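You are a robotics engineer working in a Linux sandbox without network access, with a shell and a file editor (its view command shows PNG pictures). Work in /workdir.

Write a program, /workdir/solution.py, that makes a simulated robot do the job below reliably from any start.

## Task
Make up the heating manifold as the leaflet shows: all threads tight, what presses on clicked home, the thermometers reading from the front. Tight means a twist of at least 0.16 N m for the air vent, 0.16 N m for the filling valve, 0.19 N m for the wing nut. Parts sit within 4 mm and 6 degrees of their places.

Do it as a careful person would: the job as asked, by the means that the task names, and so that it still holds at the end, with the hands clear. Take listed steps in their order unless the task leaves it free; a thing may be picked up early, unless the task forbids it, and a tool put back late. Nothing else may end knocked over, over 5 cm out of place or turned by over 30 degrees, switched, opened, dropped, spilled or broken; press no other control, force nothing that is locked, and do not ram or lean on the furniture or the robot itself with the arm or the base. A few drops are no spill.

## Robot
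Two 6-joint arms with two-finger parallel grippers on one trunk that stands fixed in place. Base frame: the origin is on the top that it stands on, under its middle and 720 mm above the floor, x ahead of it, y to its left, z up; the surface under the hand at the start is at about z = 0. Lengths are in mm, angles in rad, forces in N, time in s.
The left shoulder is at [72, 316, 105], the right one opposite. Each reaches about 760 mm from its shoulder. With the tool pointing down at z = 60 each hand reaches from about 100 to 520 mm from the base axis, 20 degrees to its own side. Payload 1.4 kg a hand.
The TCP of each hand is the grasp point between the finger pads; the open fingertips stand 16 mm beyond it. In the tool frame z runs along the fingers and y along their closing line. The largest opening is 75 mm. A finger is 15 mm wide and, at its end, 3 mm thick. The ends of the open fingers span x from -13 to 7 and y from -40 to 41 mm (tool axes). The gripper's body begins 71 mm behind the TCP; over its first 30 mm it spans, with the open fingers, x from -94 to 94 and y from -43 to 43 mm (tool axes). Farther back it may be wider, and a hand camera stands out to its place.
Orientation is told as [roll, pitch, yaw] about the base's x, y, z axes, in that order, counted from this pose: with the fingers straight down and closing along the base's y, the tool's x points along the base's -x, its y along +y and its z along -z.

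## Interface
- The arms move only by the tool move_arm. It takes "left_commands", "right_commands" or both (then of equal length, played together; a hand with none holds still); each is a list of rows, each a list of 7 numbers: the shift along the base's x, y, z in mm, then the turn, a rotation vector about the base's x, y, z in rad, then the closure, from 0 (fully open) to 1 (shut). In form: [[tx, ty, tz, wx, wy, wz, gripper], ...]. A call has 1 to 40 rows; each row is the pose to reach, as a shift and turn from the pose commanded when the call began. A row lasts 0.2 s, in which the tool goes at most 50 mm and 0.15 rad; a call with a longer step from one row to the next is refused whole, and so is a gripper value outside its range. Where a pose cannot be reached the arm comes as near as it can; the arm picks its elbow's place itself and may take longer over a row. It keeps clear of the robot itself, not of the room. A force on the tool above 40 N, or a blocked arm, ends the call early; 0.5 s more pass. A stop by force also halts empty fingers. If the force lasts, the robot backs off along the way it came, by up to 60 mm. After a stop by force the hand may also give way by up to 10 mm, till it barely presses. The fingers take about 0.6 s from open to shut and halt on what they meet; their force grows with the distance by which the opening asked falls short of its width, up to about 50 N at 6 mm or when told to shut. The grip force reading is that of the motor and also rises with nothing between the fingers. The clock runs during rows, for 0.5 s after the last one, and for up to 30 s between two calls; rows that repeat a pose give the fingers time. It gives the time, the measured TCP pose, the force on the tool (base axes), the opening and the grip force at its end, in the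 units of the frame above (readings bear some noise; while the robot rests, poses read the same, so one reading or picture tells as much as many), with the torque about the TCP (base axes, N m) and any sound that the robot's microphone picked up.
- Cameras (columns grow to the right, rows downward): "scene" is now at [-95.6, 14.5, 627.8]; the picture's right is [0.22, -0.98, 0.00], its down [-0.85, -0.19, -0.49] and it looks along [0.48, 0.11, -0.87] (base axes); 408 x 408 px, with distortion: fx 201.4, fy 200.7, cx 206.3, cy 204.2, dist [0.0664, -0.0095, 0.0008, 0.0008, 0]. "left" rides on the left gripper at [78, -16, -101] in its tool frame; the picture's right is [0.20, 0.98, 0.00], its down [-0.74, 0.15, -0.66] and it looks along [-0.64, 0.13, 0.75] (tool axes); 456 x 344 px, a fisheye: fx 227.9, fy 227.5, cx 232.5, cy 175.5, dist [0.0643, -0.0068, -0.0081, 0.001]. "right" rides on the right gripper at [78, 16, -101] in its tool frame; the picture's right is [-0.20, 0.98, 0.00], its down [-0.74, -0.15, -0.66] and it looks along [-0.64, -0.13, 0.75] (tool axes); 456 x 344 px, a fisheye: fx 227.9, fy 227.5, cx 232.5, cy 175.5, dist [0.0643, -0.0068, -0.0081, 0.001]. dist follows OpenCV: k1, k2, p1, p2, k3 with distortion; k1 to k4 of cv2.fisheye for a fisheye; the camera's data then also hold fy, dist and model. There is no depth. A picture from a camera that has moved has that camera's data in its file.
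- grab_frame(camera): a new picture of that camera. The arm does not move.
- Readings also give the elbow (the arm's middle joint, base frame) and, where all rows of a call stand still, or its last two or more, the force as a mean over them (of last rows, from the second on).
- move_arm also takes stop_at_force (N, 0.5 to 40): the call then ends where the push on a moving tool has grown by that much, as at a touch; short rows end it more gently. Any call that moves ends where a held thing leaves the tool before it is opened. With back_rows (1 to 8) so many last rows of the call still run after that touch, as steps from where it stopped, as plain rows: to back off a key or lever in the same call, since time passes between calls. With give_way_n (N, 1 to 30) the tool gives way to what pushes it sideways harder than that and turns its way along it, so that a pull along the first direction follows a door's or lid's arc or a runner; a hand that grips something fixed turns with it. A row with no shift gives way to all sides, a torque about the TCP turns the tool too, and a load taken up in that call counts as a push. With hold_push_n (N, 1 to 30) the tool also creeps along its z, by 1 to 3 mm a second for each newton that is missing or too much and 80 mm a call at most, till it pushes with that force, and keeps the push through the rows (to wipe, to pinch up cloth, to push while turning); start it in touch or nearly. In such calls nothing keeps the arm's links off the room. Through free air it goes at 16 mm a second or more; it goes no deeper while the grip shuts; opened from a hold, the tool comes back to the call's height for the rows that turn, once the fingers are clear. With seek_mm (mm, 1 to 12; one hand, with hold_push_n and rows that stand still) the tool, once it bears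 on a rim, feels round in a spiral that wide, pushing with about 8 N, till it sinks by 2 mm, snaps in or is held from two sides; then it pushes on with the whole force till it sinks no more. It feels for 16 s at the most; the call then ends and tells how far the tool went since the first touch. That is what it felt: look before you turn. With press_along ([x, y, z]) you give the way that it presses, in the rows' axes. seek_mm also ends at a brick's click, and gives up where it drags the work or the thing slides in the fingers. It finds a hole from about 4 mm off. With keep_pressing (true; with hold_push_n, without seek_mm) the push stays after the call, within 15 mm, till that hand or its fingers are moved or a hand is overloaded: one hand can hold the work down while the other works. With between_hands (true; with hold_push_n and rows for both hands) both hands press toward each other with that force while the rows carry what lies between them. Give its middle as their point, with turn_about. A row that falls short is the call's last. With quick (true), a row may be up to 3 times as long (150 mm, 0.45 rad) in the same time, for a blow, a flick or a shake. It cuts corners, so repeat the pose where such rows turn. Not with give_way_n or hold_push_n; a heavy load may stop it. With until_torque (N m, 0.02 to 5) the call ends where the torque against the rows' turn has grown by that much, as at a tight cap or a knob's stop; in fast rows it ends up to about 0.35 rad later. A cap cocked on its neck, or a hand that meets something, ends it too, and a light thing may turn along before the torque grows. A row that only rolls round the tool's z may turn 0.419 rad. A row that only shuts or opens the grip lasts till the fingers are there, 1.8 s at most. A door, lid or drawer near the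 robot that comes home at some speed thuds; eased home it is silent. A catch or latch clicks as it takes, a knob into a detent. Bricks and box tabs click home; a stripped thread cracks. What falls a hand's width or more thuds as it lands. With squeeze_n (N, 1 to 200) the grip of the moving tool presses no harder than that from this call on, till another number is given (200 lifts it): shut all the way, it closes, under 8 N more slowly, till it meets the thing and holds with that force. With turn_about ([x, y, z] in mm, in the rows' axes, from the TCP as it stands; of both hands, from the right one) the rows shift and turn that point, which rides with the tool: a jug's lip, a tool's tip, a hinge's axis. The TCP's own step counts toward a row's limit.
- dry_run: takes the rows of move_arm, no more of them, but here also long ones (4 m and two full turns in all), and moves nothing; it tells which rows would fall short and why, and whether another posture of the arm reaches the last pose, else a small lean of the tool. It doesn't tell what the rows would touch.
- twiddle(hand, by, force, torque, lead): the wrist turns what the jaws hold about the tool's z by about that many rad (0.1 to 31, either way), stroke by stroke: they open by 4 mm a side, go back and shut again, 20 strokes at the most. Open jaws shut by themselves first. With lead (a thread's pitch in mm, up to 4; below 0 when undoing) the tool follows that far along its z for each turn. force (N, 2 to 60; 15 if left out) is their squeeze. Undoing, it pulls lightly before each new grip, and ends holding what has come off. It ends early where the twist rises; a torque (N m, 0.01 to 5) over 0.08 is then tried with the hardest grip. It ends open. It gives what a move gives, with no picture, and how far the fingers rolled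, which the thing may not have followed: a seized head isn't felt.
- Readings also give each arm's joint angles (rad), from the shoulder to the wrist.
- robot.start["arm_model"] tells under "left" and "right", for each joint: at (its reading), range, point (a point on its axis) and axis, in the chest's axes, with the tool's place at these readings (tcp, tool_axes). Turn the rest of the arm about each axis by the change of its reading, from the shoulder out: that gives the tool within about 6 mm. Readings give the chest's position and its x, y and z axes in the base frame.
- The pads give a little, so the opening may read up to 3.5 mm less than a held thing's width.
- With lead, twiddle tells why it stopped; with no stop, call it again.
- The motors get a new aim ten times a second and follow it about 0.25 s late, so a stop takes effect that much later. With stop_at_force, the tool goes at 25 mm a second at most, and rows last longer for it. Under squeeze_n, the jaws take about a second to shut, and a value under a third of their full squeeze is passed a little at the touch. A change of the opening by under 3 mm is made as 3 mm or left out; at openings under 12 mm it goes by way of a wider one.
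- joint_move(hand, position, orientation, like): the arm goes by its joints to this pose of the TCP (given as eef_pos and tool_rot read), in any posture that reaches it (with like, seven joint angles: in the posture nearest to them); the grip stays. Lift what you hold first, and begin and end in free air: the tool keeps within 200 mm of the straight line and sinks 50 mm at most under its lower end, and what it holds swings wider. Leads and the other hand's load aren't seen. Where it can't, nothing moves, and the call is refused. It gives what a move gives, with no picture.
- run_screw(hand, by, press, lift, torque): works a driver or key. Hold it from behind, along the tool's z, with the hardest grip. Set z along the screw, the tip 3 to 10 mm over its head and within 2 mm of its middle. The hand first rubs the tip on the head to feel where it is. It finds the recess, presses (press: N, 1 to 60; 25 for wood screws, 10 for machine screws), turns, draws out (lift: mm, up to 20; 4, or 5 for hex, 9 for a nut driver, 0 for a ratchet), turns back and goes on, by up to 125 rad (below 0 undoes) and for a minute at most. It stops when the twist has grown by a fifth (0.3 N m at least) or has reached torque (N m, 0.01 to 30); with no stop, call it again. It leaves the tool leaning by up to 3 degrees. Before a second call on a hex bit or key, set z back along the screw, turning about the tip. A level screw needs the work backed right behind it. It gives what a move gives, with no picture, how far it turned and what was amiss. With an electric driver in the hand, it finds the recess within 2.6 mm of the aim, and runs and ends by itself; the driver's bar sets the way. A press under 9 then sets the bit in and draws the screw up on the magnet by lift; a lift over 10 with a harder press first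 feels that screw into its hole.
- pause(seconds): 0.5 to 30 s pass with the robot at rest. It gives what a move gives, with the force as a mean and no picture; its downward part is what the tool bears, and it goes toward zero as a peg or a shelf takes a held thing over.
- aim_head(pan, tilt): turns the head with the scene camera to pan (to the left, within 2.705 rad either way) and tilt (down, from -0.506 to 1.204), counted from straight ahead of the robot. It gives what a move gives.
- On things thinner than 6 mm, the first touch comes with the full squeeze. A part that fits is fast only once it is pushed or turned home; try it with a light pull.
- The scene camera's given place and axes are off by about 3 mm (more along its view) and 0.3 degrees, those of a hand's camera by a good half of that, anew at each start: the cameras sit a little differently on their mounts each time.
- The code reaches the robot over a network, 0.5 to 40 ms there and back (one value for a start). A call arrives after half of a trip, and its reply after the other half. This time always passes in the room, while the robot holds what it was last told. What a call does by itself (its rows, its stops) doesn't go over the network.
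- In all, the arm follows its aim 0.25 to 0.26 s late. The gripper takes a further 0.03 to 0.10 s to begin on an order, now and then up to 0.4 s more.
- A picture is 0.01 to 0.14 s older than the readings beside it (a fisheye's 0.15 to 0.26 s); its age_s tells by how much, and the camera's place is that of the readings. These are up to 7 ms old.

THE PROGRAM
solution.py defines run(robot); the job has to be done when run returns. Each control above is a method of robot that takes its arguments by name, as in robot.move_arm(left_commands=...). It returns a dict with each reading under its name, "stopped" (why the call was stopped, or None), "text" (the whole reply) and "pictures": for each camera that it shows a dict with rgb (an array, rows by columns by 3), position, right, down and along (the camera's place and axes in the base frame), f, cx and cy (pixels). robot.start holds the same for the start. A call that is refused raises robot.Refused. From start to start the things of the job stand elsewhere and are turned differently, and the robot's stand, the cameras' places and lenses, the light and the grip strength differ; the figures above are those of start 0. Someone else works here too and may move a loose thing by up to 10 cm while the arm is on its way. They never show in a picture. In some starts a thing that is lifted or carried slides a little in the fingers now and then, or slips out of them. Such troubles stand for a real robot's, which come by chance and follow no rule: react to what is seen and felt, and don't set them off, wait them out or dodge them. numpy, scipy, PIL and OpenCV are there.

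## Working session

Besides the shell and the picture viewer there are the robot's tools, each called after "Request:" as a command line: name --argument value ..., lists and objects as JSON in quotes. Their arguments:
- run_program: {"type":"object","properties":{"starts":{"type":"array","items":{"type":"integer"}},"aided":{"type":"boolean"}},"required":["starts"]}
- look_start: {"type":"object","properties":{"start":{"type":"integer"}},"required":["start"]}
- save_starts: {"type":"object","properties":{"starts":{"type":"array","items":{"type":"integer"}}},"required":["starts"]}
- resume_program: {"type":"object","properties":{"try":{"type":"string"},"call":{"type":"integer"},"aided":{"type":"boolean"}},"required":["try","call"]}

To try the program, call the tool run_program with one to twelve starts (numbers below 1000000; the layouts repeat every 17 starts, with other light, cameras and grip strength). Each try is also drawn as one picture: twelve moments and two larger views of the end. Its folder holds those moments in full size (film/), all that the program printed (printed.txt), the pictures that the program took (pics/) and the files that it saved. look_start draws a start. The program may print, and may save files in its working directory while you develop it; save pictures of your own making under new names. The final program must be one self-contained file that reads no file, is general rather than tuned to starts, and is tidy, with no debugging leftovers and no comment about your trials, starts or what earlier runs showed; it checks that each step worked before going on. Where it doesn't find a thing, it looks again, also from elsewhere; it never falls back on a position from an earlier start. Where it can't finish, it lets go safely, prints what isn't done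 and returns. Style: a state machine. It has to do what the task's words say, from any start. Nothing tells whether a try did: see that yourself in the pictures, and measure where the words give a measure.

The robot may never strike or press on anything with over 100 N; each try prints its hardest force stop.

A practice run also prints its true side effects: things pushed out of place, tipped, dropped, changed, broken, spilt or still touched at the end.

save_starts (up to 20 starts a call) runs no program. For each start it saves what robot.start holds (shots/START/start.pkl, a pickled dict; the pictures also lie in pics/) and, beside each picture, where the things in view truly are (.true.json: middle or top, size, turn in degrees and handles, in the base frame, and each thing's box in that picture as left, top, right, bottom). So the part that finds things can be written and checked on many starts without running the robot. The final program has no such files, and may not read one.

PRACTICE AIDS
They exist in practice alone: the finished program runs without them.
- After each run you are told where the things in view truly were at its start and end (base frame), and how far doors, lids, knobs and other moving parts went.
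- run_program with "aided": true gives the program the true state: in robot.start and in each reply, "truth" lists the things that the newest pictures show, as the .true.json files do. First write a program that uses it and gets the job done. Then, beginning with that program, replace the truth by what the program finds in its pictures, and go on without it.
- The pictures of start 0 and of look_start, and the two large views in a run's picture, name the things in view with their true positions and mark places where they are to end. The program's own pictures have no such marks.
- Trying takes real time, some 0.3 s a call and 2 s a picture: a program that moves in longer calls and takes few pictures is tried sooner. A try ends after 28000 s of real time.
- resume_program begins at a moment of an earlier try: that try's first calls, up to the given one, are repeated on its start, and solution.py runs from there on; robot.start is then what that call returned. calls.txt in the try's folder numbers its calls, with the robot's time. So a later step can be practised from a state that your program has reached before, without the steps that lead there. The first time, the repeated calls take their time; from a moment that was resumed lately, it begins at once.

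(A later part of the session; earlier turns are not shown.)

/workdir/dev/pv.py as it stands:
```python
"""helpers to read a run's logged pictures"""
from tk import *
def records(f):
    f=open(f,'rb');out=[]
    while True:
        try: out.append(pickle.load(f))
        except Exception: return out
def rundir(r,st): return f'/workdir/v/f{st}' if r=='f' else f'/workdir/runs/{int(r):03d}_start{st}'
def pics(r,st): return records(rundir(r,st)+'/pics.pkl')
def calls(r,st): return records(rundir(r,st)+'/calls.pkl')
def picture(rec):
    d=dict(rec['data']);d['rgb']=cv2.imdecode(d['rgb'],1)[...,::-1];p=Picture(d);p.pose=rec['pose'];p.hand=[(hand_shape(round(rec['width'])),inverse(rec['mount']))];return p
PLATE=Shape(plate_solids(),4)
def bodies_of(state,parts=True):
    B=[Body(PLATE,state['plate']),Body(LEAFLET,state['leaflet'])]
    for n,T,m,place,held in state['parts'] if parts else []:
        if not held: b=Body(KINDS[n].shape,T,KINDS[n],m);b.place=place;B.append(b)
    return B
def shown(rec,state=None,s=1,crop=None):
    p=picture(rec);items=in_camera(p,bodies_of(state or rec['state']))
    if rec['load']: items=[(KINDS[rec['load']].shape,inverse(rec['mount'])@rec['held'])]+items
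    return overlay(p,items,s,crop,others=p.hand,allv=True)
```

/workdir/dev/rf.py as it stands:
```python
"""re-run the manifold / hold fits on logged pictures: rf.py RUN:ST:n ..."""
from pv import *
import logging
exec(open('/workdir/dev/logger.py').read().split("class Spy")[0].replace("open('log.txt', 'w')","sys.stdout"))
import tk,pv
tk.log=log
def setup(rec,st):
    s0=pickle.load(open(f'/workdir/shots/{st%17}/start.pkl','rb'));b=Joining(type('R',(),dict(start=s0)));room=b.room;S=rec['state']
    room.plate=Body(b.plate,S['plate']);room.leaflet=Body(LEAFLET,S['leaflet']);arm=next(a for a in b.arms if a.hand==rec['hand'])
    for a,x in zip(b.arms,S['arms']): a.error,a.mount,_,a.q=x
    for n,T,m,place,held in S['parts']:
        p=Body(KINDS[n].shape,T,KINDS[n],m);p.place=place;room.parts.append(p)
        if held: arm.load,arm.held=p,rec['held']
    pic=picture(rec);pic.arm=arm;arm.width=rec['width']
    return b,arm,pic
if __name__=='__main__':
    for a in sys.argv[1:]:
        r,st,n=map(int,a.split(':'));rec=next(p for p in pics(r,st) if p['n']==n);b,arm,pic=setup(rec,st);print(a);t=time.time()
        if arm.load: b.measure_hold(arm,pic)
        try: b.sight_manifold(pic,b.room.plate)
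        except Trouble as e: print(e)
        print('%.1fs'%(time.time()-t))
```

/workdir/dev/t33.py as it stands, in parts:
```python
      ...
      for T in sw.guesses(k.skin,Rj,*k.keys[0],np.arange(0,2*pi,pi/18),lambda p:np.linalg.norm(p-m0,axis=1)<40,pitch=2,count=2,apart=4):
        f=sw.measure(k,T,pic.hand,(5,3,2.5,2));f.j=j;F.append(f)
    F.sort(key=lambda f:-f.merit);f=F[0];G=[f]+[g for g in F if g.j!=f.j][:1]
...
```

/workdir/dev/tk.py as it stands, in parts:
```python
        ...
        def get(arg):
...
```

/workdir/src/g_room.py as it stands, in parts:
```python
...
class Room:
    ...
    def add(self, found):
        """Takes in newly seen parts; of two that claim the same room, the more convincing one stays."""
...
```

View /workdir/v/a.png

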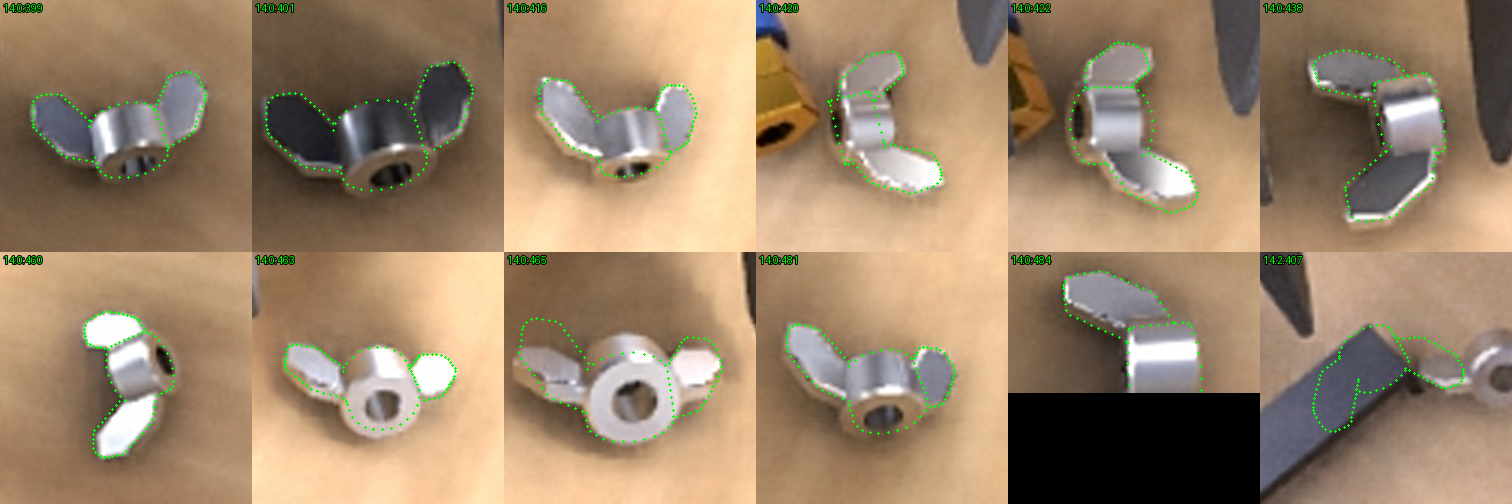

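```bash
cd /workdir/dev; python3 - <<'E'
import json,glob
seen=set()
for st in range(17):
    out=[]
    for f in glob.glob(f'/workdir/shots/{st}/pics/*.true.json'):
        d=json.load(open(f));d=d if isinstance(d,list) else d.get('things',d)
        for t in d:
            if 'nut' in t['name']:
                key=(st,tuple(t.get('centre',t.get('middle',[]))))
                if key not in seen: seen.add(key);out.append({k:v for k,v in t.items() if k not in('name','box')})
    print(st,out if st<1 else [(o.get('centre'),o.get('size'),o.get('yaw'),o.get('tilt')) for o in out])
E
sed -i 's/f=sw.measure(k,T,pic.hand,(5,3,2.5,2));f.j=j/f=free(sw,T);f.j=j/' t33.py; sed -i '2a\
def free(sw,T):\
    pic=sw.picture;along=unit(np.cross(np.cross(EZ,T[:3,2]),EZ)) if T[2,2]<.9 else EX;axes=pic.pose[:3,:3].T@np.array([along,np.cross(EZ,along),EZ]).T;T=inverse(pic.pose)@T\
    fit=fit_edges(pic,k.shape,T,information([12,12,2,.2,.25,.3],axes,T[:3,:3]@k.middle),pic.hand,spans=(5,3,2.5,2,2));b=Body(k.shape,pic.pose@fit.pose,k,fit.support**2);b.fit=fit;return b' t33.py; python3 t33.py 14:0:399 14:0:401 14:0:416 14:0:420 14:0:422 14:0:438 14:0:460 14:0:463 14:0:465 14:0:481 14:2:380 14:2:382
```

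```text
0 [{'centre': [279.0, -251.0, 9.0], 'size': [19.0, 44.0, 23.0], 'yaw': 54.0, 'tilt': 90, 'foot_top_z': [0.0, 19.0]}, {'centre': [351.0, -192.0, 9.0], 'size': [19.0, 44.0, 23.0], 'yaw': -136.0, 'tilt': 90, 'foot_top_z': [0.0, 19.0]}]
1 [([392.0, -484.0, 9.0], [19.0, 44.0, 23.0], -39.0, 90), ([510.0, -559.0, 9.0], [19.0, 44.0, 23.0], -44.0, 90)]
2 [([432.0, -369.0, 9.0], [19.0, 44.0, 23.0], -11.0, 90), ([301.0, -413.0, 9.0], [19.0, 44.0, 23.0], -28.0, 90)]
3 [([409.0, -220.0, 9.0], [19.0, 44.0, 23.0], 142.0, 90), ([360.0, -403.0, 9.0], [19.0, 44.0, 23.0], 37.0, 90)]
4 [([586.0, -575.0, 9.0], [19.0, 44.0, 23.0], -124.0, 90)]
5 [([298.0, -52.0, 9.0], [19.0, 44.0, 23.0], 64.0, 90), ([299.0, -249.0, 9.0], [19.0, 44.0, 23.0], -108.0, 90)]
6 [([486.0, -529.0, 9.0], [19.0, 44.0, 23.0], 68.0, 90), ([602.0, -463.0, 9.0], [19.0, 44.0, 23.0], -60.0, 90)]
7 [([453.0, -561.0, 9.0], [19.0, 44.0, 23.0], 85.0, 90), ([603.0, -279.0, 9.0], [19.0, 44.0, 23.0], 42.0, 90)]
8 [([441.0, -168.0, 9.0], [19.0, 44.0, 23.0], -44.0, 90), ([410.0, -301.0, 9.0], [19.0, 44.0, 23.0], 17.0, 90)]
9 [([497.0, -485.0, 9.0], [19.0, 44.0, 23.0], 79.0, 90), ([545.0, -307.0, 9.0], [19.0, 44.0, 23.0], 141.0, 90)]
10 [([537.0, -477.0, 9.0], [19.0, 44.0, 23.0], -139.0, 90), ([662.0, -567.0, 9.0], [19.0, 44.0, 23.0], -177.0, 90)]
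11 [([337.0, -643.0, 9.0], [19.0, 44.0, 23.0], 12.0, 90), ([696.0, -526.0, 9.0], [19.0, 44.0, 23.0], 137.0, 90)]
12 [([391.0, -360.0, 9.0], [19.0, 44.0, 23.0], 52.0, 90), ([455.0, -423.0, 9.0], [19.0, 44.0, 23.0], -107.0, 90)]
13 [([263.0, -518.0, 9.0], [19.0, 44.0, 23.0], -23.0, 90), ([672.0, -411.0, 9.0], [19.0, 44.0, 23.0], -49.0, 90)]
14 [([408.0, -505.0, 9.0], [19.0, 44.0, 23.0], -97.0, 90), ([570.0, -495.0, 9.0], [19.0, 44.0, 23.0], 17.0, 90)]
15 [([220.0, -618.0, 9.0], [19.0, 44.0, 23.0], 139.0, 90)]
16 [([370.0, -367.0, 9.0], [19.0, 44.0, 23.0], -38.0, 90)]
14:0:399 r0 sup 0.86 n 42 mer 0.74 roll -0.04 pitch -0.02 z 8.8 | r1 sup 0.84 n 42 mer 0.71 roll -0.00 pitch -0.00 z 9.3 0.5s
14:0:401 r2 sup 0.73 n 43 mer 0.53 roll -0.06 pitch -0.04 z 7.5 | r0 sup 0.72 n 43 mer 0.52 roll -0.03 pitch -0.03 z 7.8 0.5s
14:0:416 r1 sup 0.76 n 36 mer 0.58 roll 0.33 pitch -0.02 z 8.8 | r0 sup 0.74 n 35 mer 0.54 roll 0.32 pitch -0.02 z 8.9 0.5s
14:0:420 r2 sup 0.73 n 33 mer 0.53 roll -0.15 pitch -0.38 z 8.6 | r0 sup 0.71 n 32 mer 0.50 roll -0.13 pitch -0.40 z 8.3 0.5s
14:0:422 r2 sup 0.76 n 39 mer 0.58 roll -0.16 pitch -0.39 z 8.2 | r3 sup 0.70 n 35 mer 0.49 roll -0.14 pitch -0.41 z 6.5 0.5s
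14:0:438 r0 sup 0.84 n 49 mer 0.71 roll 0.35 pitch 0.06 z 8.4 | r1 sup 0.79 n 46 mer 0.63 roll 0.36 pitch -0.02 z 7.9 0.6s
14:0:460 r3 sup 0.79 n 33 mer 0.63 roll 0.05 pitch -0.65 z 6.5 | r1 sup 0.76 n 33 mer 0.57 roll 0.07 pitch -0.49 z 8.8 0.5s
14:0:463 r0 sup 0.76 n 36 mer 0.58 roll 0.02 pitch -0.42 z 8.4 | r3 sup 0.76 n 34 mer 0.58 roll 0.02 pitch -0.43 z 7.6 0.5s
14:0:465 r3 sup 0.72 n 38 mer 0.52 roll -0.03 pitch -0.47 z 7.6 | r0 sup 0.60 n 33 mer 0.36 roll 0.10 pitch -0.27 z 8.1 0.5s
14:0:481 r4 sup 0.74 n 35 mer 0.55 roll -0.30 pitch 1.25 z 9.4 | r0 sup 0.69 n 32 mer 0.47 roll 0.26 pitch -0.11 z 7.0 0.5s
14:2:380 r0 sup 0.79 n 38 mer 0.62 roll -0.02 pitch -0.01 z 8.0 | r2 sup 0.73 n 36 mer 0.53 roll -0.21 pitch -0.04 z 8.3 0.5s
14:2:382 r0 sup 0.67 n 39 mer 0.45 roll 0.01 pitch -0.03 z 7.5 | r2 sup 0.58 n 34 mer 0.34 roll -0.23 pitch 0.04 z 8.6 0.5s
```

View /workdir/v/a.png

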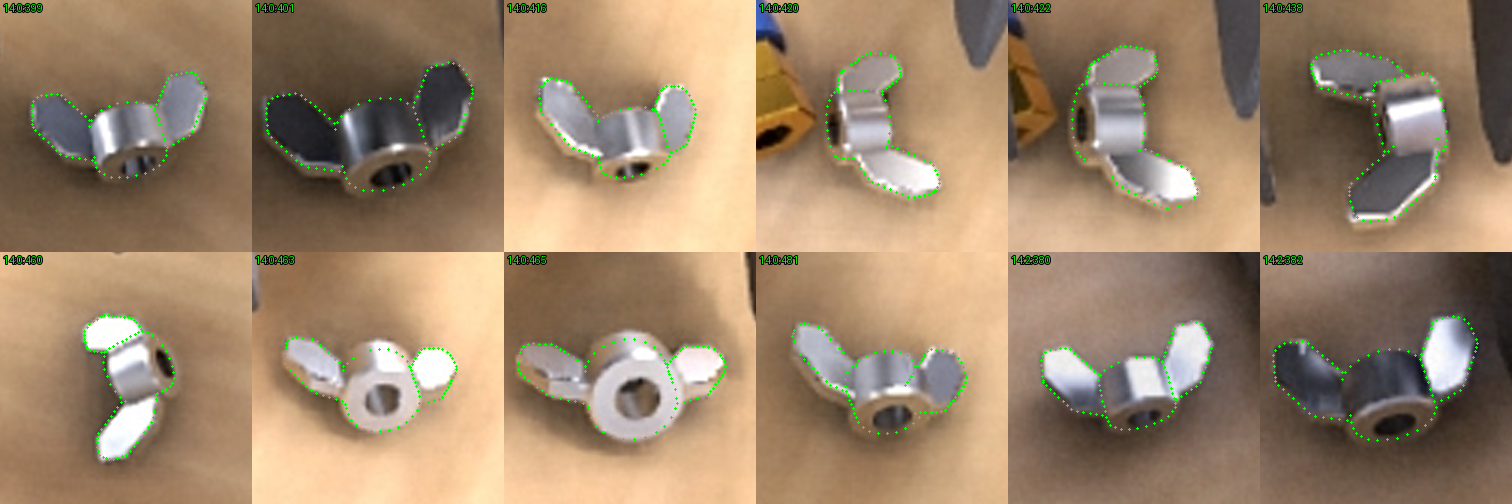

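```bash
cd /workdir; grep -h "!" runs/01[234]_start*/log.txt | sed 's/^ *[0-9]* *[0-9]* *//' | grep -v "stops so far" | cut -c1-260 | sed 's/[0-9.]\+/#/g' | sort | uniq -c | sort -rn | head -14; cd dev; python3 - <<'E'
from pv import *
for n,k,kw,o in calls(14,0):
    if 'heard' in o.get('text',''): print({a:b for a,b in o.items() if not a.startswith(('left','right','text','chest'))});break
import json,glob
for st in range(17):
    T={}
    for f in glob.glob(f'/workdir/shots/{st}/pics/*.true.json'):
        d=json.load(open(f));d=d if isinstance(d,list) else d.get('things',d)
        for t in d: T[(t['name'],tuple(t.get('centre',t.get('top',[0,0,0]))))]=t
    if st==0: print(sorted({k[0] for k in T}))
E
```

```text
      7 ! move_arm heard: snap
      6 ! move_arm left hand out of reach, approached as far as the arm can: row # (row #: the arm would meet the other arm; short by # mm and # rad)
      3 ! move_arm the right tool went since the first touch: [-#, -#, #]
      3 ! move_arm the left tool went since the first touch: [#, #, -#]
      3 ! move_arm the left forearm leant on something, up to # N
      2 ! move_arm the right tool went since the first touch: [#, -#, -#]
      2 ! move_arm the left tool went since the first touch: [#, -#, -#]
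      1 ! move_arm the right tool went since the first touch: [-#, -#, -#] / stopped in row # (right hand): it sank and bears again, or is held from two sides; the commanded pose is now the measured one
      1 ! move_arm the left tool went since the first touch: [-#, -#, -#]
      1 ! move_arm the left tool went since the first touch: [-#, -#, #]
      1 ! move_arm the left tool went since the first touch: [-#, #, #]
      1 ! move_arm the left tool went since the first touch: [#, -#, -#] / heard: snap / stopped in row # (left hand): it sank and bears again, or is held from two sides; the commanded pose is now the measured one
      1 ! move_arm right hand out of reach, approached as far as the arm can: row # (row #: the arm would meet the robot's body; short by # mm and # rad)
{'stopped': None, 't': 675.5, 'head pan, tilt': [-0.499, 1.0], 'heard': 'snap'}
['actuator', 'blue-ended bar', 'clamp', 'control unit', 'flow meter', 'red thermometer', 'red-ended bar', 'wing nut']
```

```bash
cd /workdir && wc -l src/*.py dev/x_b.py dev/logger.py dev/fake.py && cat src/a_geom.py src/b_shape.py
```

```text
   108 src/a_geom.py
   136 src/b_shape.py
   209 src/c_parts.py
   199 src/d_vision.py
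    61 src/e_kin.py
   335 src/f_arm.py
   249 src/g_room.py
   245 src/h_plan.py
   195 src/i_bench.py
   188 src/j_hands.py
   102 dev/x_b.py
    64 dev/logger.py
   107 dev/fake.py
  2198 total
"""Assembles a four-circuit heating manifold with two arms.

The job is a state machine (class Job) that walks through the steps of the leaflet. Every step is
look -> plan -> pick -> fit -> check. Parts are found and measured by fitting their solid models to the
pictures; moves are planned on an exact model of the arms and corrected with the hand cameras.
Lengths are in mm, angles in rad. A pose is a 4 x 4 matrix.
"""
import functools
import itertools
import math
from math import cos, pi, sin

import cv2
import numpy as np

# ---------------------------------------------------------------------------------------------- poses

EX, EY, EZ = np.eye(3)


def unit(v):
    v = np.asarray(v, float)
    return v / (np.linalg.norm(v, axis=-1, keepdims=True) + 1e-12)


def length(v):
    return float(np.linalg.norm(v))


def wrap(a, period=2 * pi):
    return (a + period / 2) % period - period / 2


def rotation(w):
    return cv2.Rodrigues(np.asarray(w, float).reshape(3, 1))[0]


def rotation_vector(R):
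    s = np.array([R[2, 1] - R[1, 2], R[0, 2] - R[2, 0], R[1, 0] - R[0, 1]]) / 2
    angle = math.atan2(length(s), (R[0, 0] + R[1, 1] + R[2, 2] - 1) / 2)
    if angle > 3.1:
        return cv2.Rodrigues(np.ascontiguousarray(R[:3, :3]))[0].ravel()
    return unit(s) * angle


def pose(p=(0, 0, 0), R=None):
    T = np.eye(4)
    T[:3, 3] = p
    if R is not None:
        T[:3, :3] = R
    return T


def shift(x=0.0, y=0.0, z=0.0):
    return pose((x, y, z))


def spin(axis, angle):
    return pose(R=rotation(np.asarray(axis, float) * angle))


def inverse(T):
    R = np.swapaxes(T[..., :3, :3], -1, -2)
    out = np.zeros_like(T)
    out[..., :3, :3] = R
    out[..., :3, 3] = -(R @ T[..., :3, 3:])[..., 0]
    out[..., 3, 3] = 1
    return out


def apply(T, points):
    return np.asarray(points, float) @ np.swapaxes(T[..., :3, :3], -1, -2) + (
        T[:3, 3] if T.ndim == 2 else T[..., None, :3, 3])


def nudged(T, step):
    """T shifted by step[:3] and turned about its own origin by step[3:], both in the outer axes."""
    return pose(T[:3, 3] + step[:3], rotation(step[3:]) @ T[:3, :3])


def difference(A, B):
    """The step that nudges B into A."""
    return np.r_[A[:3, 3] - B[:3, 3], rotation_vector(A[:3, :3] @ B[:3, :3].T)]


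def heading(v):
    return math.atan2(v[1], v[0])


def angle_between(a, b):
    return math.atan2(length(np.cross(a, b)), float(np.dot(a, b)))


def ramp(x, low, high):
    return np.clip((x - low) / (high - low), 0, 1)




def spread_out(points, count, apart=0.0):
    """At most count of the points, each as far as can be from those before it, and at least apart."""
    chosen, gap = [0], np.full(len(points), np.inf)
    while len(chosen) < count:
        gap = np.minimum(gap, np.linalg.norm(points - points[chosen[-1]], axis=1))
        if gap.max() <= apart:
            break
        chosen.append(int(np.argmax(gap)))
    return points[chosen]
# --------------------------------------------------------------------------------------- solid models

WOOD, RED, BLUE, BRASS, WHITE, DARK, STEEL, GREY, HAND, HOLE, ANY = range(11)
SIDES = 24


class Solid:
    """A convex piece of one colour, spanned by two rings of corners."""

    def __init__(self, low, high, colour, edges=True):
        self.low, self.high = np.array(low, float), np.array(high, float)
        self.colour, self.edges = colour, edges and colour != ANY

    def moved(self, T):
        return Solid(apply(T, self.low), apply(T, self.high), self.colour, self.edges)

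    def planes(self):
        low, high = self.low, self.high
        low2, high2 = np.roll(low, -1, 0), np.roll(high, -1, 0)
        normal = unit(np.vstack([np.cross(high2 - low, high - low2),
                                 np.cross(low, low2).sum(0), np.cross(high, high2).sum(0)]))
        on = np.vstack([(low + low2 + high + high2) / 4, low.mean(0), high.mean(0)])
        normal *= np.sign((normal * (on - on.mean(0))).sum(1))[:, None]
        return normal, (normal * on).sum(1)


def box(x0, x1, y0, y1, z0, z1, colour, edges=True):
    ring = [(x0, y0), (x1, y0), (x1, y1), (x0, y1)]
    return Solid([(x, y, z0) for x, y in ring], [(x, y, z1) for x, y in ring], colour, edges=edges)


def barrel(r, z0, z1, colour, top=None, x=0.0, y=0.0, sides=SIDES, edges=True):
    a = 2 * pi * np.arange(sides) / sides
    grow = 1.005 if sides > 8 else 1.0
    rings = [np.c_[x + k * grow * np.cos(a), y + k * grow * np.sin(a), np.full(sides, z)]
             for k, z in ((r, z0), (r if top is None else top, z1))]
    return Solid(*rings, colour, edges)


def prism(corners, axis, start, end, colour):
    """The polygon with these corners, drawn out along one of the three axes."""
    return Solid(*[np.insert(np.array(corners, float), axis, at, 1) for at in (start, end)], colour)


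def chamfered(a, b, c):
    return np.array([(a, b - c), (a - c, b), (c - a, b), (-a, b - c), (-a, c - b), (c - a, -b), (a - c, -b), (a, c - b)])


def moved(solids, T):
    return [s.moved(T) for s in solids]


class Shape:
    """A set of solids, prepared for ray casting, distance queries and edge fitting."""

    def __init__(self, solids, spacing=2.0):
        self.solids, self.spacing = solids, spacing
        self.colour = np.array([s.colour for s in solids], int)
        self.normal = np.zeros((len(solids), SIDES + 2, 3))
        self.offset = np.full((len(solids), SIDES + 2), 1e6)
        self.centre, self.radius = np.zeros((len(solids), 3)), np.zeros(len(solids))
        for i, s in enumerate(solids):
            normal, offset = s.planes()
            self.normal[i, :len(normal)], self.offset[i, :len(normal)] = normal, offset
            corners = np.vstack([s.low, s.high])
            self.centre[i] = corners.mean(0)
            self.radius[i] = np.linalg.norm(corners - self.centre[i], axis=1).max()
        self.corners = np.vstack([np.vstack([s.low, s.high]) for s in solids])
        self.low, self.high = self.corners.min(0), self.corners.max(0)
        self._edges = None

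    def edges(self):
        """Points along all edges: place, direction, the two faces' normals and the solid's number."""
        if self._edges is None:
            out = []
            for i, s in enumerate(self.solids):
                if not s.edges:
                    continue
                n, face = len(s.low), self.normal[i]
                k = np.arange(n)
                a = np.vstack([s.low, s.high, s.low])
                b = np.vstack([np.roll(s.low, -1, 0), np.roll(s.high, -1, 0), s.high])
                second = np.r_[np.full(n, n), np.full(n, n + 1), (k - 1) % n]
                count = np.maximum(1, np.round(np.linalg.norm(b - a, axis=1) / self.spacing)).astype(int)
                e = np.repeat(np.arange(3 * n), count)
                t = (np.arange(len(e)) - np.repeat(np.cumsum(count) - count, count) + 0.5) / count[e]
                out.append((a[e] + t[:, None] * (b - a)[e], unit(b - a)[e], face[e % n], face[second[e]],
                            np.full(len(e), i)))
            self._edges = [np.concatenate(column) for column in zip(*out)]
        return self._edges

    def skin(self, count, numbers=None):
        """Points spread evenly over the surface (of these solids), with their normals, colours and the area of each."""
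        faces = []
        for number in range(len(self.solids)) if numbers is None else numbers:
            s, normal = self.solids[number], self.normal[number]
            k, low, high = np.arange(len(s.low)), s.low, s.high
            low2, high2 = np.roll(low, -1, 0), np.roll(high, -1, 0)
            triangles = ((low, low2, high), (high, high2, low2),
                         (low, low2, 0 * low + low.mean(0)), (high, high2, 0 * high + high.mean(0)))
            faces.append((np.concatenate([np.stack(t, 1) for t in triangles]),
                          normal[np.r_[k, k, 0 * k + len(k), 0 * k + len(k) + 1]], np.full(4 * len(k), s.colour)))
        corner, normal, colour = (np.concatenate(column) for column in zip(*faces))
        area = np.linalg.norm(np.cross(corner[:, 1] - corner[:, 0], corner[:, 2] - corner[:, 0]), axis=1) / 2
        face = np.searchsorted(np.cumsum(area), (np.arange(count) + 0.5) / count * area.sum())
        point = np.einsum('nk,nkj->nj', np.random.default_rng(0).dirichlet(np.ones(3), count), corner[face])
        outer = self.distance(point + 0.03 * normal[face]) > 0.015
        return point[outer], normal[face[outer]], colour[face[outer]], area.sum() / count

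    def cast(self, origin, rays):
        """Distance to, and number of, the first solid that each unit ray meets (inf and -1 for none)."""
        to = self.centre - origin
        ray, solid = np.nonzero((to * to).sum(1) - np.maximum(rays @ to.T, 0) ** 2 < self.radius ** 2)
        depth, hit = np.full(len(rays), np.inf), np.full(len(rays), -1)
        if len(ray):
            rate = np.einsum('pfk,pk->pf', self.normal[solid], rays[ray]) + 1e-12
            t = (self.offset - self.normal @ origin)[solid] / rate
            enter, leave = np.where(rate < 0, t, -np.inf).max(1), np.where(rate > 0, t, np.inf).min(1)
            order = np.nonzero((enter < leave) & (enter > 0))[0]
            order = order[np.argsort(-enter[order])]
            depth[ray[order]], hit[ray[order]] = enter[order], solid[order]
        return depth, hit

    def distance(self, points, reach=30.0):
        """Signed distance of each point from the shape, near enough, and at most reach."""
        out = np.full(len(points), reach)
        near = np.nonzero(np.all((points > self.low - reach) & (points < self.high + reach), 1))[0]
        if len(near):
            p = points[near]
            square = (p * p).sum(1)[:, None] - 2 * p @ self.centre.T + (self.centre ** 2).sum(1)
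            point, solid = np.nonzero(square < (self.radius + reach) ** 2)
            d = (np.einsum('pfk,pk->pf', self.normal[solid], p[point]) - self.offset[solid]).max(1)
            np.minimum.at(out, near[point], d)
        return out
```

```bash
cd /workdir && cat src/c_parts.py
```

```text
# ------------------------------------------------------------------------------ the parts and the hand
# A part's frame has its origin in the middle of its underside and z up, as it sits in the finished manifold.
# The manifold's frame lies on the table between the two bars, with x away from the robot.

PLATE_TOP, RAIL_TOP, STUD_TOP = 4.0, 21.0, 81.0
BAR_X, STUD_Y, END_Y, UNIT_X = 55.0, 120.0, 160.0, 114.3
CIRCUITS = (75.0, 25.0, -25.0, -75.0)
BAR_BOTTOM, BAR_TOP, BLOCK_TOP = 3.0, 39.0, 42.0
CLAMP_UNDER, CLAMP_TOP = 14.0, 17.0


def plate_solids():
    top = PLATE_TOP
    solids = [box(-90, 145, -150, 150, 0, top, GREY), box(30, 80, -100, 100, top, top + 0.1, RED),
              box(-80, -30, -100, 100, top, top + 0.1, BLUE)]
    for y in (-STUD_Y, STUD_Y):
        solids += [box(-84, 84, y - 10, y + 10, top, RAIL_TOP, DARK), barrel(4, RAIL_TOP, STUD_TOP, STEEL, y=y)]
        solids += [box(x - 3.5, x + 3.5, y - 10, y + 10, RAIL_TOP, 37.8, DARK) for x in (-78.4, -31.7, 31.7, 78.4)]
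    for s in (-1, 1):
        solids += [box(UNIT_X + 22.8 * s, UNIT_X + 25.5 * s, -58.5, 58.5, top, 10.3, DARK),
                   box(UNIT_X - 22.8, UNIT_X + 22.8, 55.8 * s, 58.5 * s, top, 10.3, DARK)]
    return solids


def bar_solids(colour, spigot):
    solids = [prism(chamfered(18, 18, 5) + (0, 21), 1, -133, 133, STEEL)]
    for s in (-1, 1):
        solids += [prism(chamfered(21, 21, 4.8) + (0, 21), 1, 133 * s, 181.7 * s, colour),
                   barrel(5.1, BLOCK_TOP, 51.7, BRASS, y=END_Y * s)]
    for y in CIRCUITS:
        solids += [barrel(spigot, BAR_TOP, 47.3, BRASS, y=y)]
        solids += moved([barrel(12.3, 18, 26, BRASS, sides=6), barrel(10.2, 26, 37.4, BRASS)],
                        shift(0, y, 21) @ spin(EY, -pi / 2))
    return solids + moved([barrel(14, 181.7, 200, BRASS, sides=6)], shift(z=21) @ spin(EX, -pi / 2))


def unit_solids():
    wall, top = (np.insert(chamfered(22 - e, 55 - e, 2), 2, z, 1) for e, z in ((0, 31.6), (1.1, 32.7)))
    return [prism(wall[:, :2], 2, 0, 31.6, WHITE), Solid(wall, top, WHITE), box(-8, 8, -40, 40, 32.7, 33, DARK)]


def clamp_solids():
    return [box(-78, 78, -10, 10, CLAMP_TOP - 0.4, CLAMP_TOP, DARK), barrel(5, CLAMP_TOP, CLAMP_TOP + 0.05, HOLE),
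            box(-77.9, 77.9, -9.9, 9.9, CLAMP_UNDER, CLAMP_TOP - 0.4, ANY)] + [
            box(x - 1, x + 1, -9.9, 9.9, 0, CLAMP_UNDER, ANY) for x in (-76.9, 76.9)]


def nut_solids():
    wing = np.array([(7, 1.3), (15.9, 4.7), (21.9, 14), (21.4, 20), (19.5, 22), (14.2, 21.6), (7, 10.2)])
    return [barrel(8.5, 0, 10.6, STEEL)] + [prism(wing * (s, 1), 0, -1.3, 1.3, STEEL) for s in (-1, 1)]


def turned(colour, *profile):
    """A round body whose outline runs through these pairs of radius and height."""
    return [barrel(r0, z0, z1, colour, top=r1) for (r0, z0), (r1, z1) in zip(profile, profile[1:])]


def thermometer_solids(colour):
    return ([barrel(10, 0, 10.8, ANY)] + turned(colour, (20, 10.8), (20, 24.4), (18.5, 25.9))
            + [barrel(17.3, 25.9, 26.1, WHITE)])


METER = turned(RED, (13.9, 0), (13.9, 16.4), (12, 18.3)) + [barrel(7.8, 18.3, 54, ANY), barrel(8.4, 54, 56.2, RED)]
ACTUATOR = ([barrel(17.8, 0, 9.7, GREY)] + turned(WHITE, (17.2, 9.7), (20, 12.4), (20, 42.8), (16.7, 46.1))
            + [barrel(10.5, 46.1, 49, BLUE)])
VALVE = [barrel(13.7, 0, 21.4, BRASS, sides=6), barrel(14.9, 23.6, 42.2, BLUE)]
VENT = ([barrel(13, 0, 12.4, BRASS, sides=6)] + turned(BRASS, (13.3, 12.4), (16.5, 15.6), (16.5, 47.1), (14.8, 48.8))
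        + [barrel(4.7, 48.8, 57, DARK)])
LEAFLET = Shape(moved([box(0, 303, -211, 211, -3, 0, WHITE)], spin(EY, -pi / 3)), 6)


def grasp(point, azimuth, tilt, depth, roll=0.0):
    """The tool pose that has this point of a part between the pads, depth behind the fingertips."""
    return (shift(*point) @ spin(EZ, azimuth) @ pose(R=TOOL_DOWN) @ spin(EY, tilt) @ spin(EX, roll)
            @ shift(depth / 4 - 2, 0, depth - FINGERTIP))


class Kind:
    """One sort of part: its shape, how it can lie, where it can be held, and how it is joined.

    keys are points with a telling colour, patches its red and blue pieces. holds are (point, azimuth of the closing line, width, depth); the azimuth
    is None where the part is round. turns is the number of ways round that it may sit, entry how deep it goes onto
    its place, and lean the tilt of its axis when it lies on its side.
    """

    def __init__(self, name, count, solids, keys, holds, joint, turns, entry, lean=None, weight=0.6):
        self.name, self.count, self.keys, self.joint, self.entry = name, count, keys, joint, entry
        self.shape, self.weight = Shape(solids, 1.5 if lean else 2.5), weight
        self.size = self.shape.high - self.shape.low
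        self.middle = np.array([0, 0, self.size[2] / 2])
        self.skin = self.shape.skin(260)
        self.patches = [self.shape.skin(80, list(run)) for colour, run in
                        itertools.groupby(range(len(solids)), lambda k: solids[k].colour) if colour in (RED, BLUE)]
        self.round = holds[0][1] is None
        self.turns = np.array([spin(EZ, 2 * pi * k / turns) for k in range(turns)])
        self.alike = self.round and turns > 1
        self.rests = [np.eye(4)]
        if lean:
            lying = spin(EY, lean) @ shift(z=-self.middle[2])
            self.rests.append(shift(z=-apply(lying, self.shape.corners)[:, 2].min()) @ lying)
        self.hull = spread_out(np.vstack([self.shape.corners[::3], self.skin[0]]), 150, 7)
        self._list_grasps(holds)

    def _list_grasps(self, holds):
        """Tool poses in the part's frame. Those that differ only by a turn of a round part share a family.

        A loose grasp takes a lying part from any side, or a long one askew; it is only good for fetching a far part.
        first is the first grasp of each family, steeper the family that is one step nearer to the part's axis.
        """
        rows, steps, around = [], 18 if len(self.rests) > 1 else 8, np.arange(24) * pi / 12
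        for (point, azimuth, width, depth), k in itertools.product(holds, range(-steps, steps + 1)):
            family = len(rows)
            for a in around if azimuth is None else (azimuth, azimuth + pi):
                G = grasp(point, a, k * pi / 24, depth)
                if self.round or self.shape.distance(apply(G, hand_balls('right', width + 5)[:, :3])).min() > 0:
                    rows.append((G, width, family if self.alike else len(rows), False))
        point, azimuth, _, depth = holds[0]
        if len(self.rests) > 1:
            point, depth, azimuths, rolls = apply(self.rests[1], self.middle), 6, around, (0, -0.15, 0.15)
        else:
            azimuths, rolls = () if self.round else (azimuth, azimuth + pi), (-0.45, -0.3, -0.15, 0.15, 0.3, 0.45)
        for a, tilt, roll in itertools.product(azimuths, 0.855 * np.sin(np.linspace(-1.4, 1.4, 15)), rolls):
            G = inverse(self.rests[-1]) @ grasp(point, a, tilt, depth, roll)
            p = apply(inverse(G), self.skin[0])
            width = 2 * math.ceil(np.abs(p[(np.abs(p[:, 0]) < 30) & (p[:, 2] < FINGERTIP + 2), 1]).max())
            lift = max(0.0, 1 - apply(self.rests[-1] @ G, hand_balls('right', width + 16)[:8, :3])[:, 2].min())
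            if width < OPEN - 14 and lift < 4:
                rows.append((inverse(self.rests[-1]) @ shift(z=lift) @ self.rests[-1] @ G, width, len(rows), True))
        self.grasps, self.widths, family, self.loose = (np.array(column) for column in zip(*rows))
        _, self.first, self.family = np.unique(family, return_index=True, return_inverse=True)
        self.steeper = np.arange(len(self.first))
        if len(self.rests) > 1:
            firm = np.nonzero(~self.loose[self.first])[0]
            axes = self.grasps[self.first[firm], :3, :3]
            tilted = axes @ np.array([rotation(EY * -np.sign(round(R[2, 0], 6)) * pi / 24) for R in axes])
            self.steeper[firm] = firm[np.linalg.norm(tilted[:, None] - axes, axis=(2, 3)).argmin(1)]

    def levelled(self, T):
        """The same pose, but for a turn about the part's own axis that can't be seen."""
        if abs(T[2, 2]) > 0.7 or not (self.round or T[2, 0] > 0):
            return T
        return T @ spin(EZ, math.atan2(-T[2, 1], -T[2, 0]) if self.round else pi)


SIDE = {'right': 1, 'left': -1}
OPEN = 75.0
FINGERTIP = 15.0
FINGER = ((14.2, -3.2, 7.1, -0.3, 2.7), (7.5, -11.8, 6.7, 0.0, 4.0), (-11.1, -28.6, 6.7, 0.9, 6.3),
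          (-44.2, -56.1, 7.2, 2.4, 17.8), (-68.0, -85.0, 10.0, 3.0, 23.0))
TOOL_DOWN = np.diag([-1.0, 1.0, -1.0])
CAMERA = np.array([86.0, 17.0, -110.0])


def finger_rings(opening, s):
    """Cross-sections of a finger; FINGER lists height, back, front, inner face and thickness of each."""
    return np.array([[(back, s * (opening / 2 + inner + t * thick), z), (front, s * (opening / 2 + inner + u * thick), z)][k]
                     for z, back, front, inner, thick in FINGER
                     for k, t, u in ((0, 0, 0), (1, 0, 0), (1, 0, 1), (0, 0.8, 0))]).reshape(-1, 4, 3)


@functools.lru_cache(None)
def hand_shape(opening):
    solids = [box(-94, 16, -46, 46, -95, -68, HAND, edges=False), barrel(30, -170, -95, HAND, x=-44, edges=False)]
    for s in (-1, 1):
        rings = finger_rings(opening, s)
        solids += [Solid(rings[k], rings[k + 1], HAND, edges=k < 3) for k in range(len(rings) - 1)]
    return Shape(solids)


@functools.lru_cache(None)
def hand_balls(hand, opening):
    """Balls (x, y, z, radius in the tool's frame) that stand for the hand in tests of clearance."""
    balls = []
    for s in (-1, 1):
        rings = finger_rings(opening, s)
        for level in (0, 1, 1.4, 1.8, 2.2, 2.6, 3, 3.5, 4):
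            k = min(int(level), 3)
            a, b, c, d = rings[k] + (level - k) * (rings[k + 1] - rings[k])
            across = np.linspace(0, 1, 2 if level < 1 else 3 if level < 2 else 4)[:, None]
            balls += [(*p, 0) for p in np.vstack([a + across * (b - a), d + across * (c - d)])]
    balls += [(x, y, -81, r) for x, r in ((-91, 18), (-42, 12), (-2, 12)) for y in (r - 44, 0, 44 - r)]
    balls += [(-44, 0, z, 32) for z in (-115, -150)]
    lens = CAMERA * (1, SIDE[hand], 1)
    balls += [(*lens, 19)] + [(*(lens + t * ((-14, 0, -125) - lens)), 9) for t in (0.35, 0.65)]
    return np.array(balls)


def bar_kind(name, colour, spigot):
    return Kind(name, 1, bar_solids(colour, spigot), [((0, y, 21), colour) for y in (-157, 157)],
                [((0, 0, 21), pi / 2, 36, 8)], 'lay', 1, 19, weight=6.8)


def thermometer_kind(name, colour):
    return Kind(name, 1, thermometer_solids(colour), [((0, 0, 26), WHITE)], [((0, 0, 19), None, 40, 8)], 'press', 1, 10)


KINDS = {kind.name: kind for kind in (
    bar_kind('red bar', RED, 7.5), bar_kind('blue bar', BLUE, 11.7),
    Kind('control unit', 1, unit_solids(), [((0, 0, 33), DARK)], [((0, 0, 22), pi / 2, 44, 10)], 'press', 2, 7, weight=2.2),
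    Kind('clamp', 2, clamp_solids(), [((0, 0, 17), DARK)], [((0, 0, 15), 0, 20, 8)], 'lay', 2, 24),
    Kind('actuator', 4, ACTUATOR, [((0, 0, 27), WHITE)], [((0, 0, 28), None, 40, 9)], 'press', 24, 9, 1.58),
    thermometer_kind('red thermometer', RED), thermometer_kind('blue thermometer', BLUE),
    Kind('air vent', 1, VENT, [((0, 0, 30), BRASS)], [((0, 0, 31), None, 33, 9)], 'screw', 24, 10, 1.58),
    Kind('filling valve', 1, VALVE, [((0, 0, 33), BLUE)], [((0, 0, 32), None, 30, 8)], 'screw', 24, 10, pi / 2),
    Kind('flow meter', 4, METER, [((0, 0, 9), RED)], [((0, 0, 12.5), None, 28, 7)], 'press', 24, 9, 1.71),
    Kind('wing nut', 2, nut_solids(), [((0, 0, 5), STEEL)], [((0, 0, 16), 0, 44, 5), ((0, 0, 7), pi / 2, 17, 5)],
         'screw', 24, 20, pi / 2))}
```

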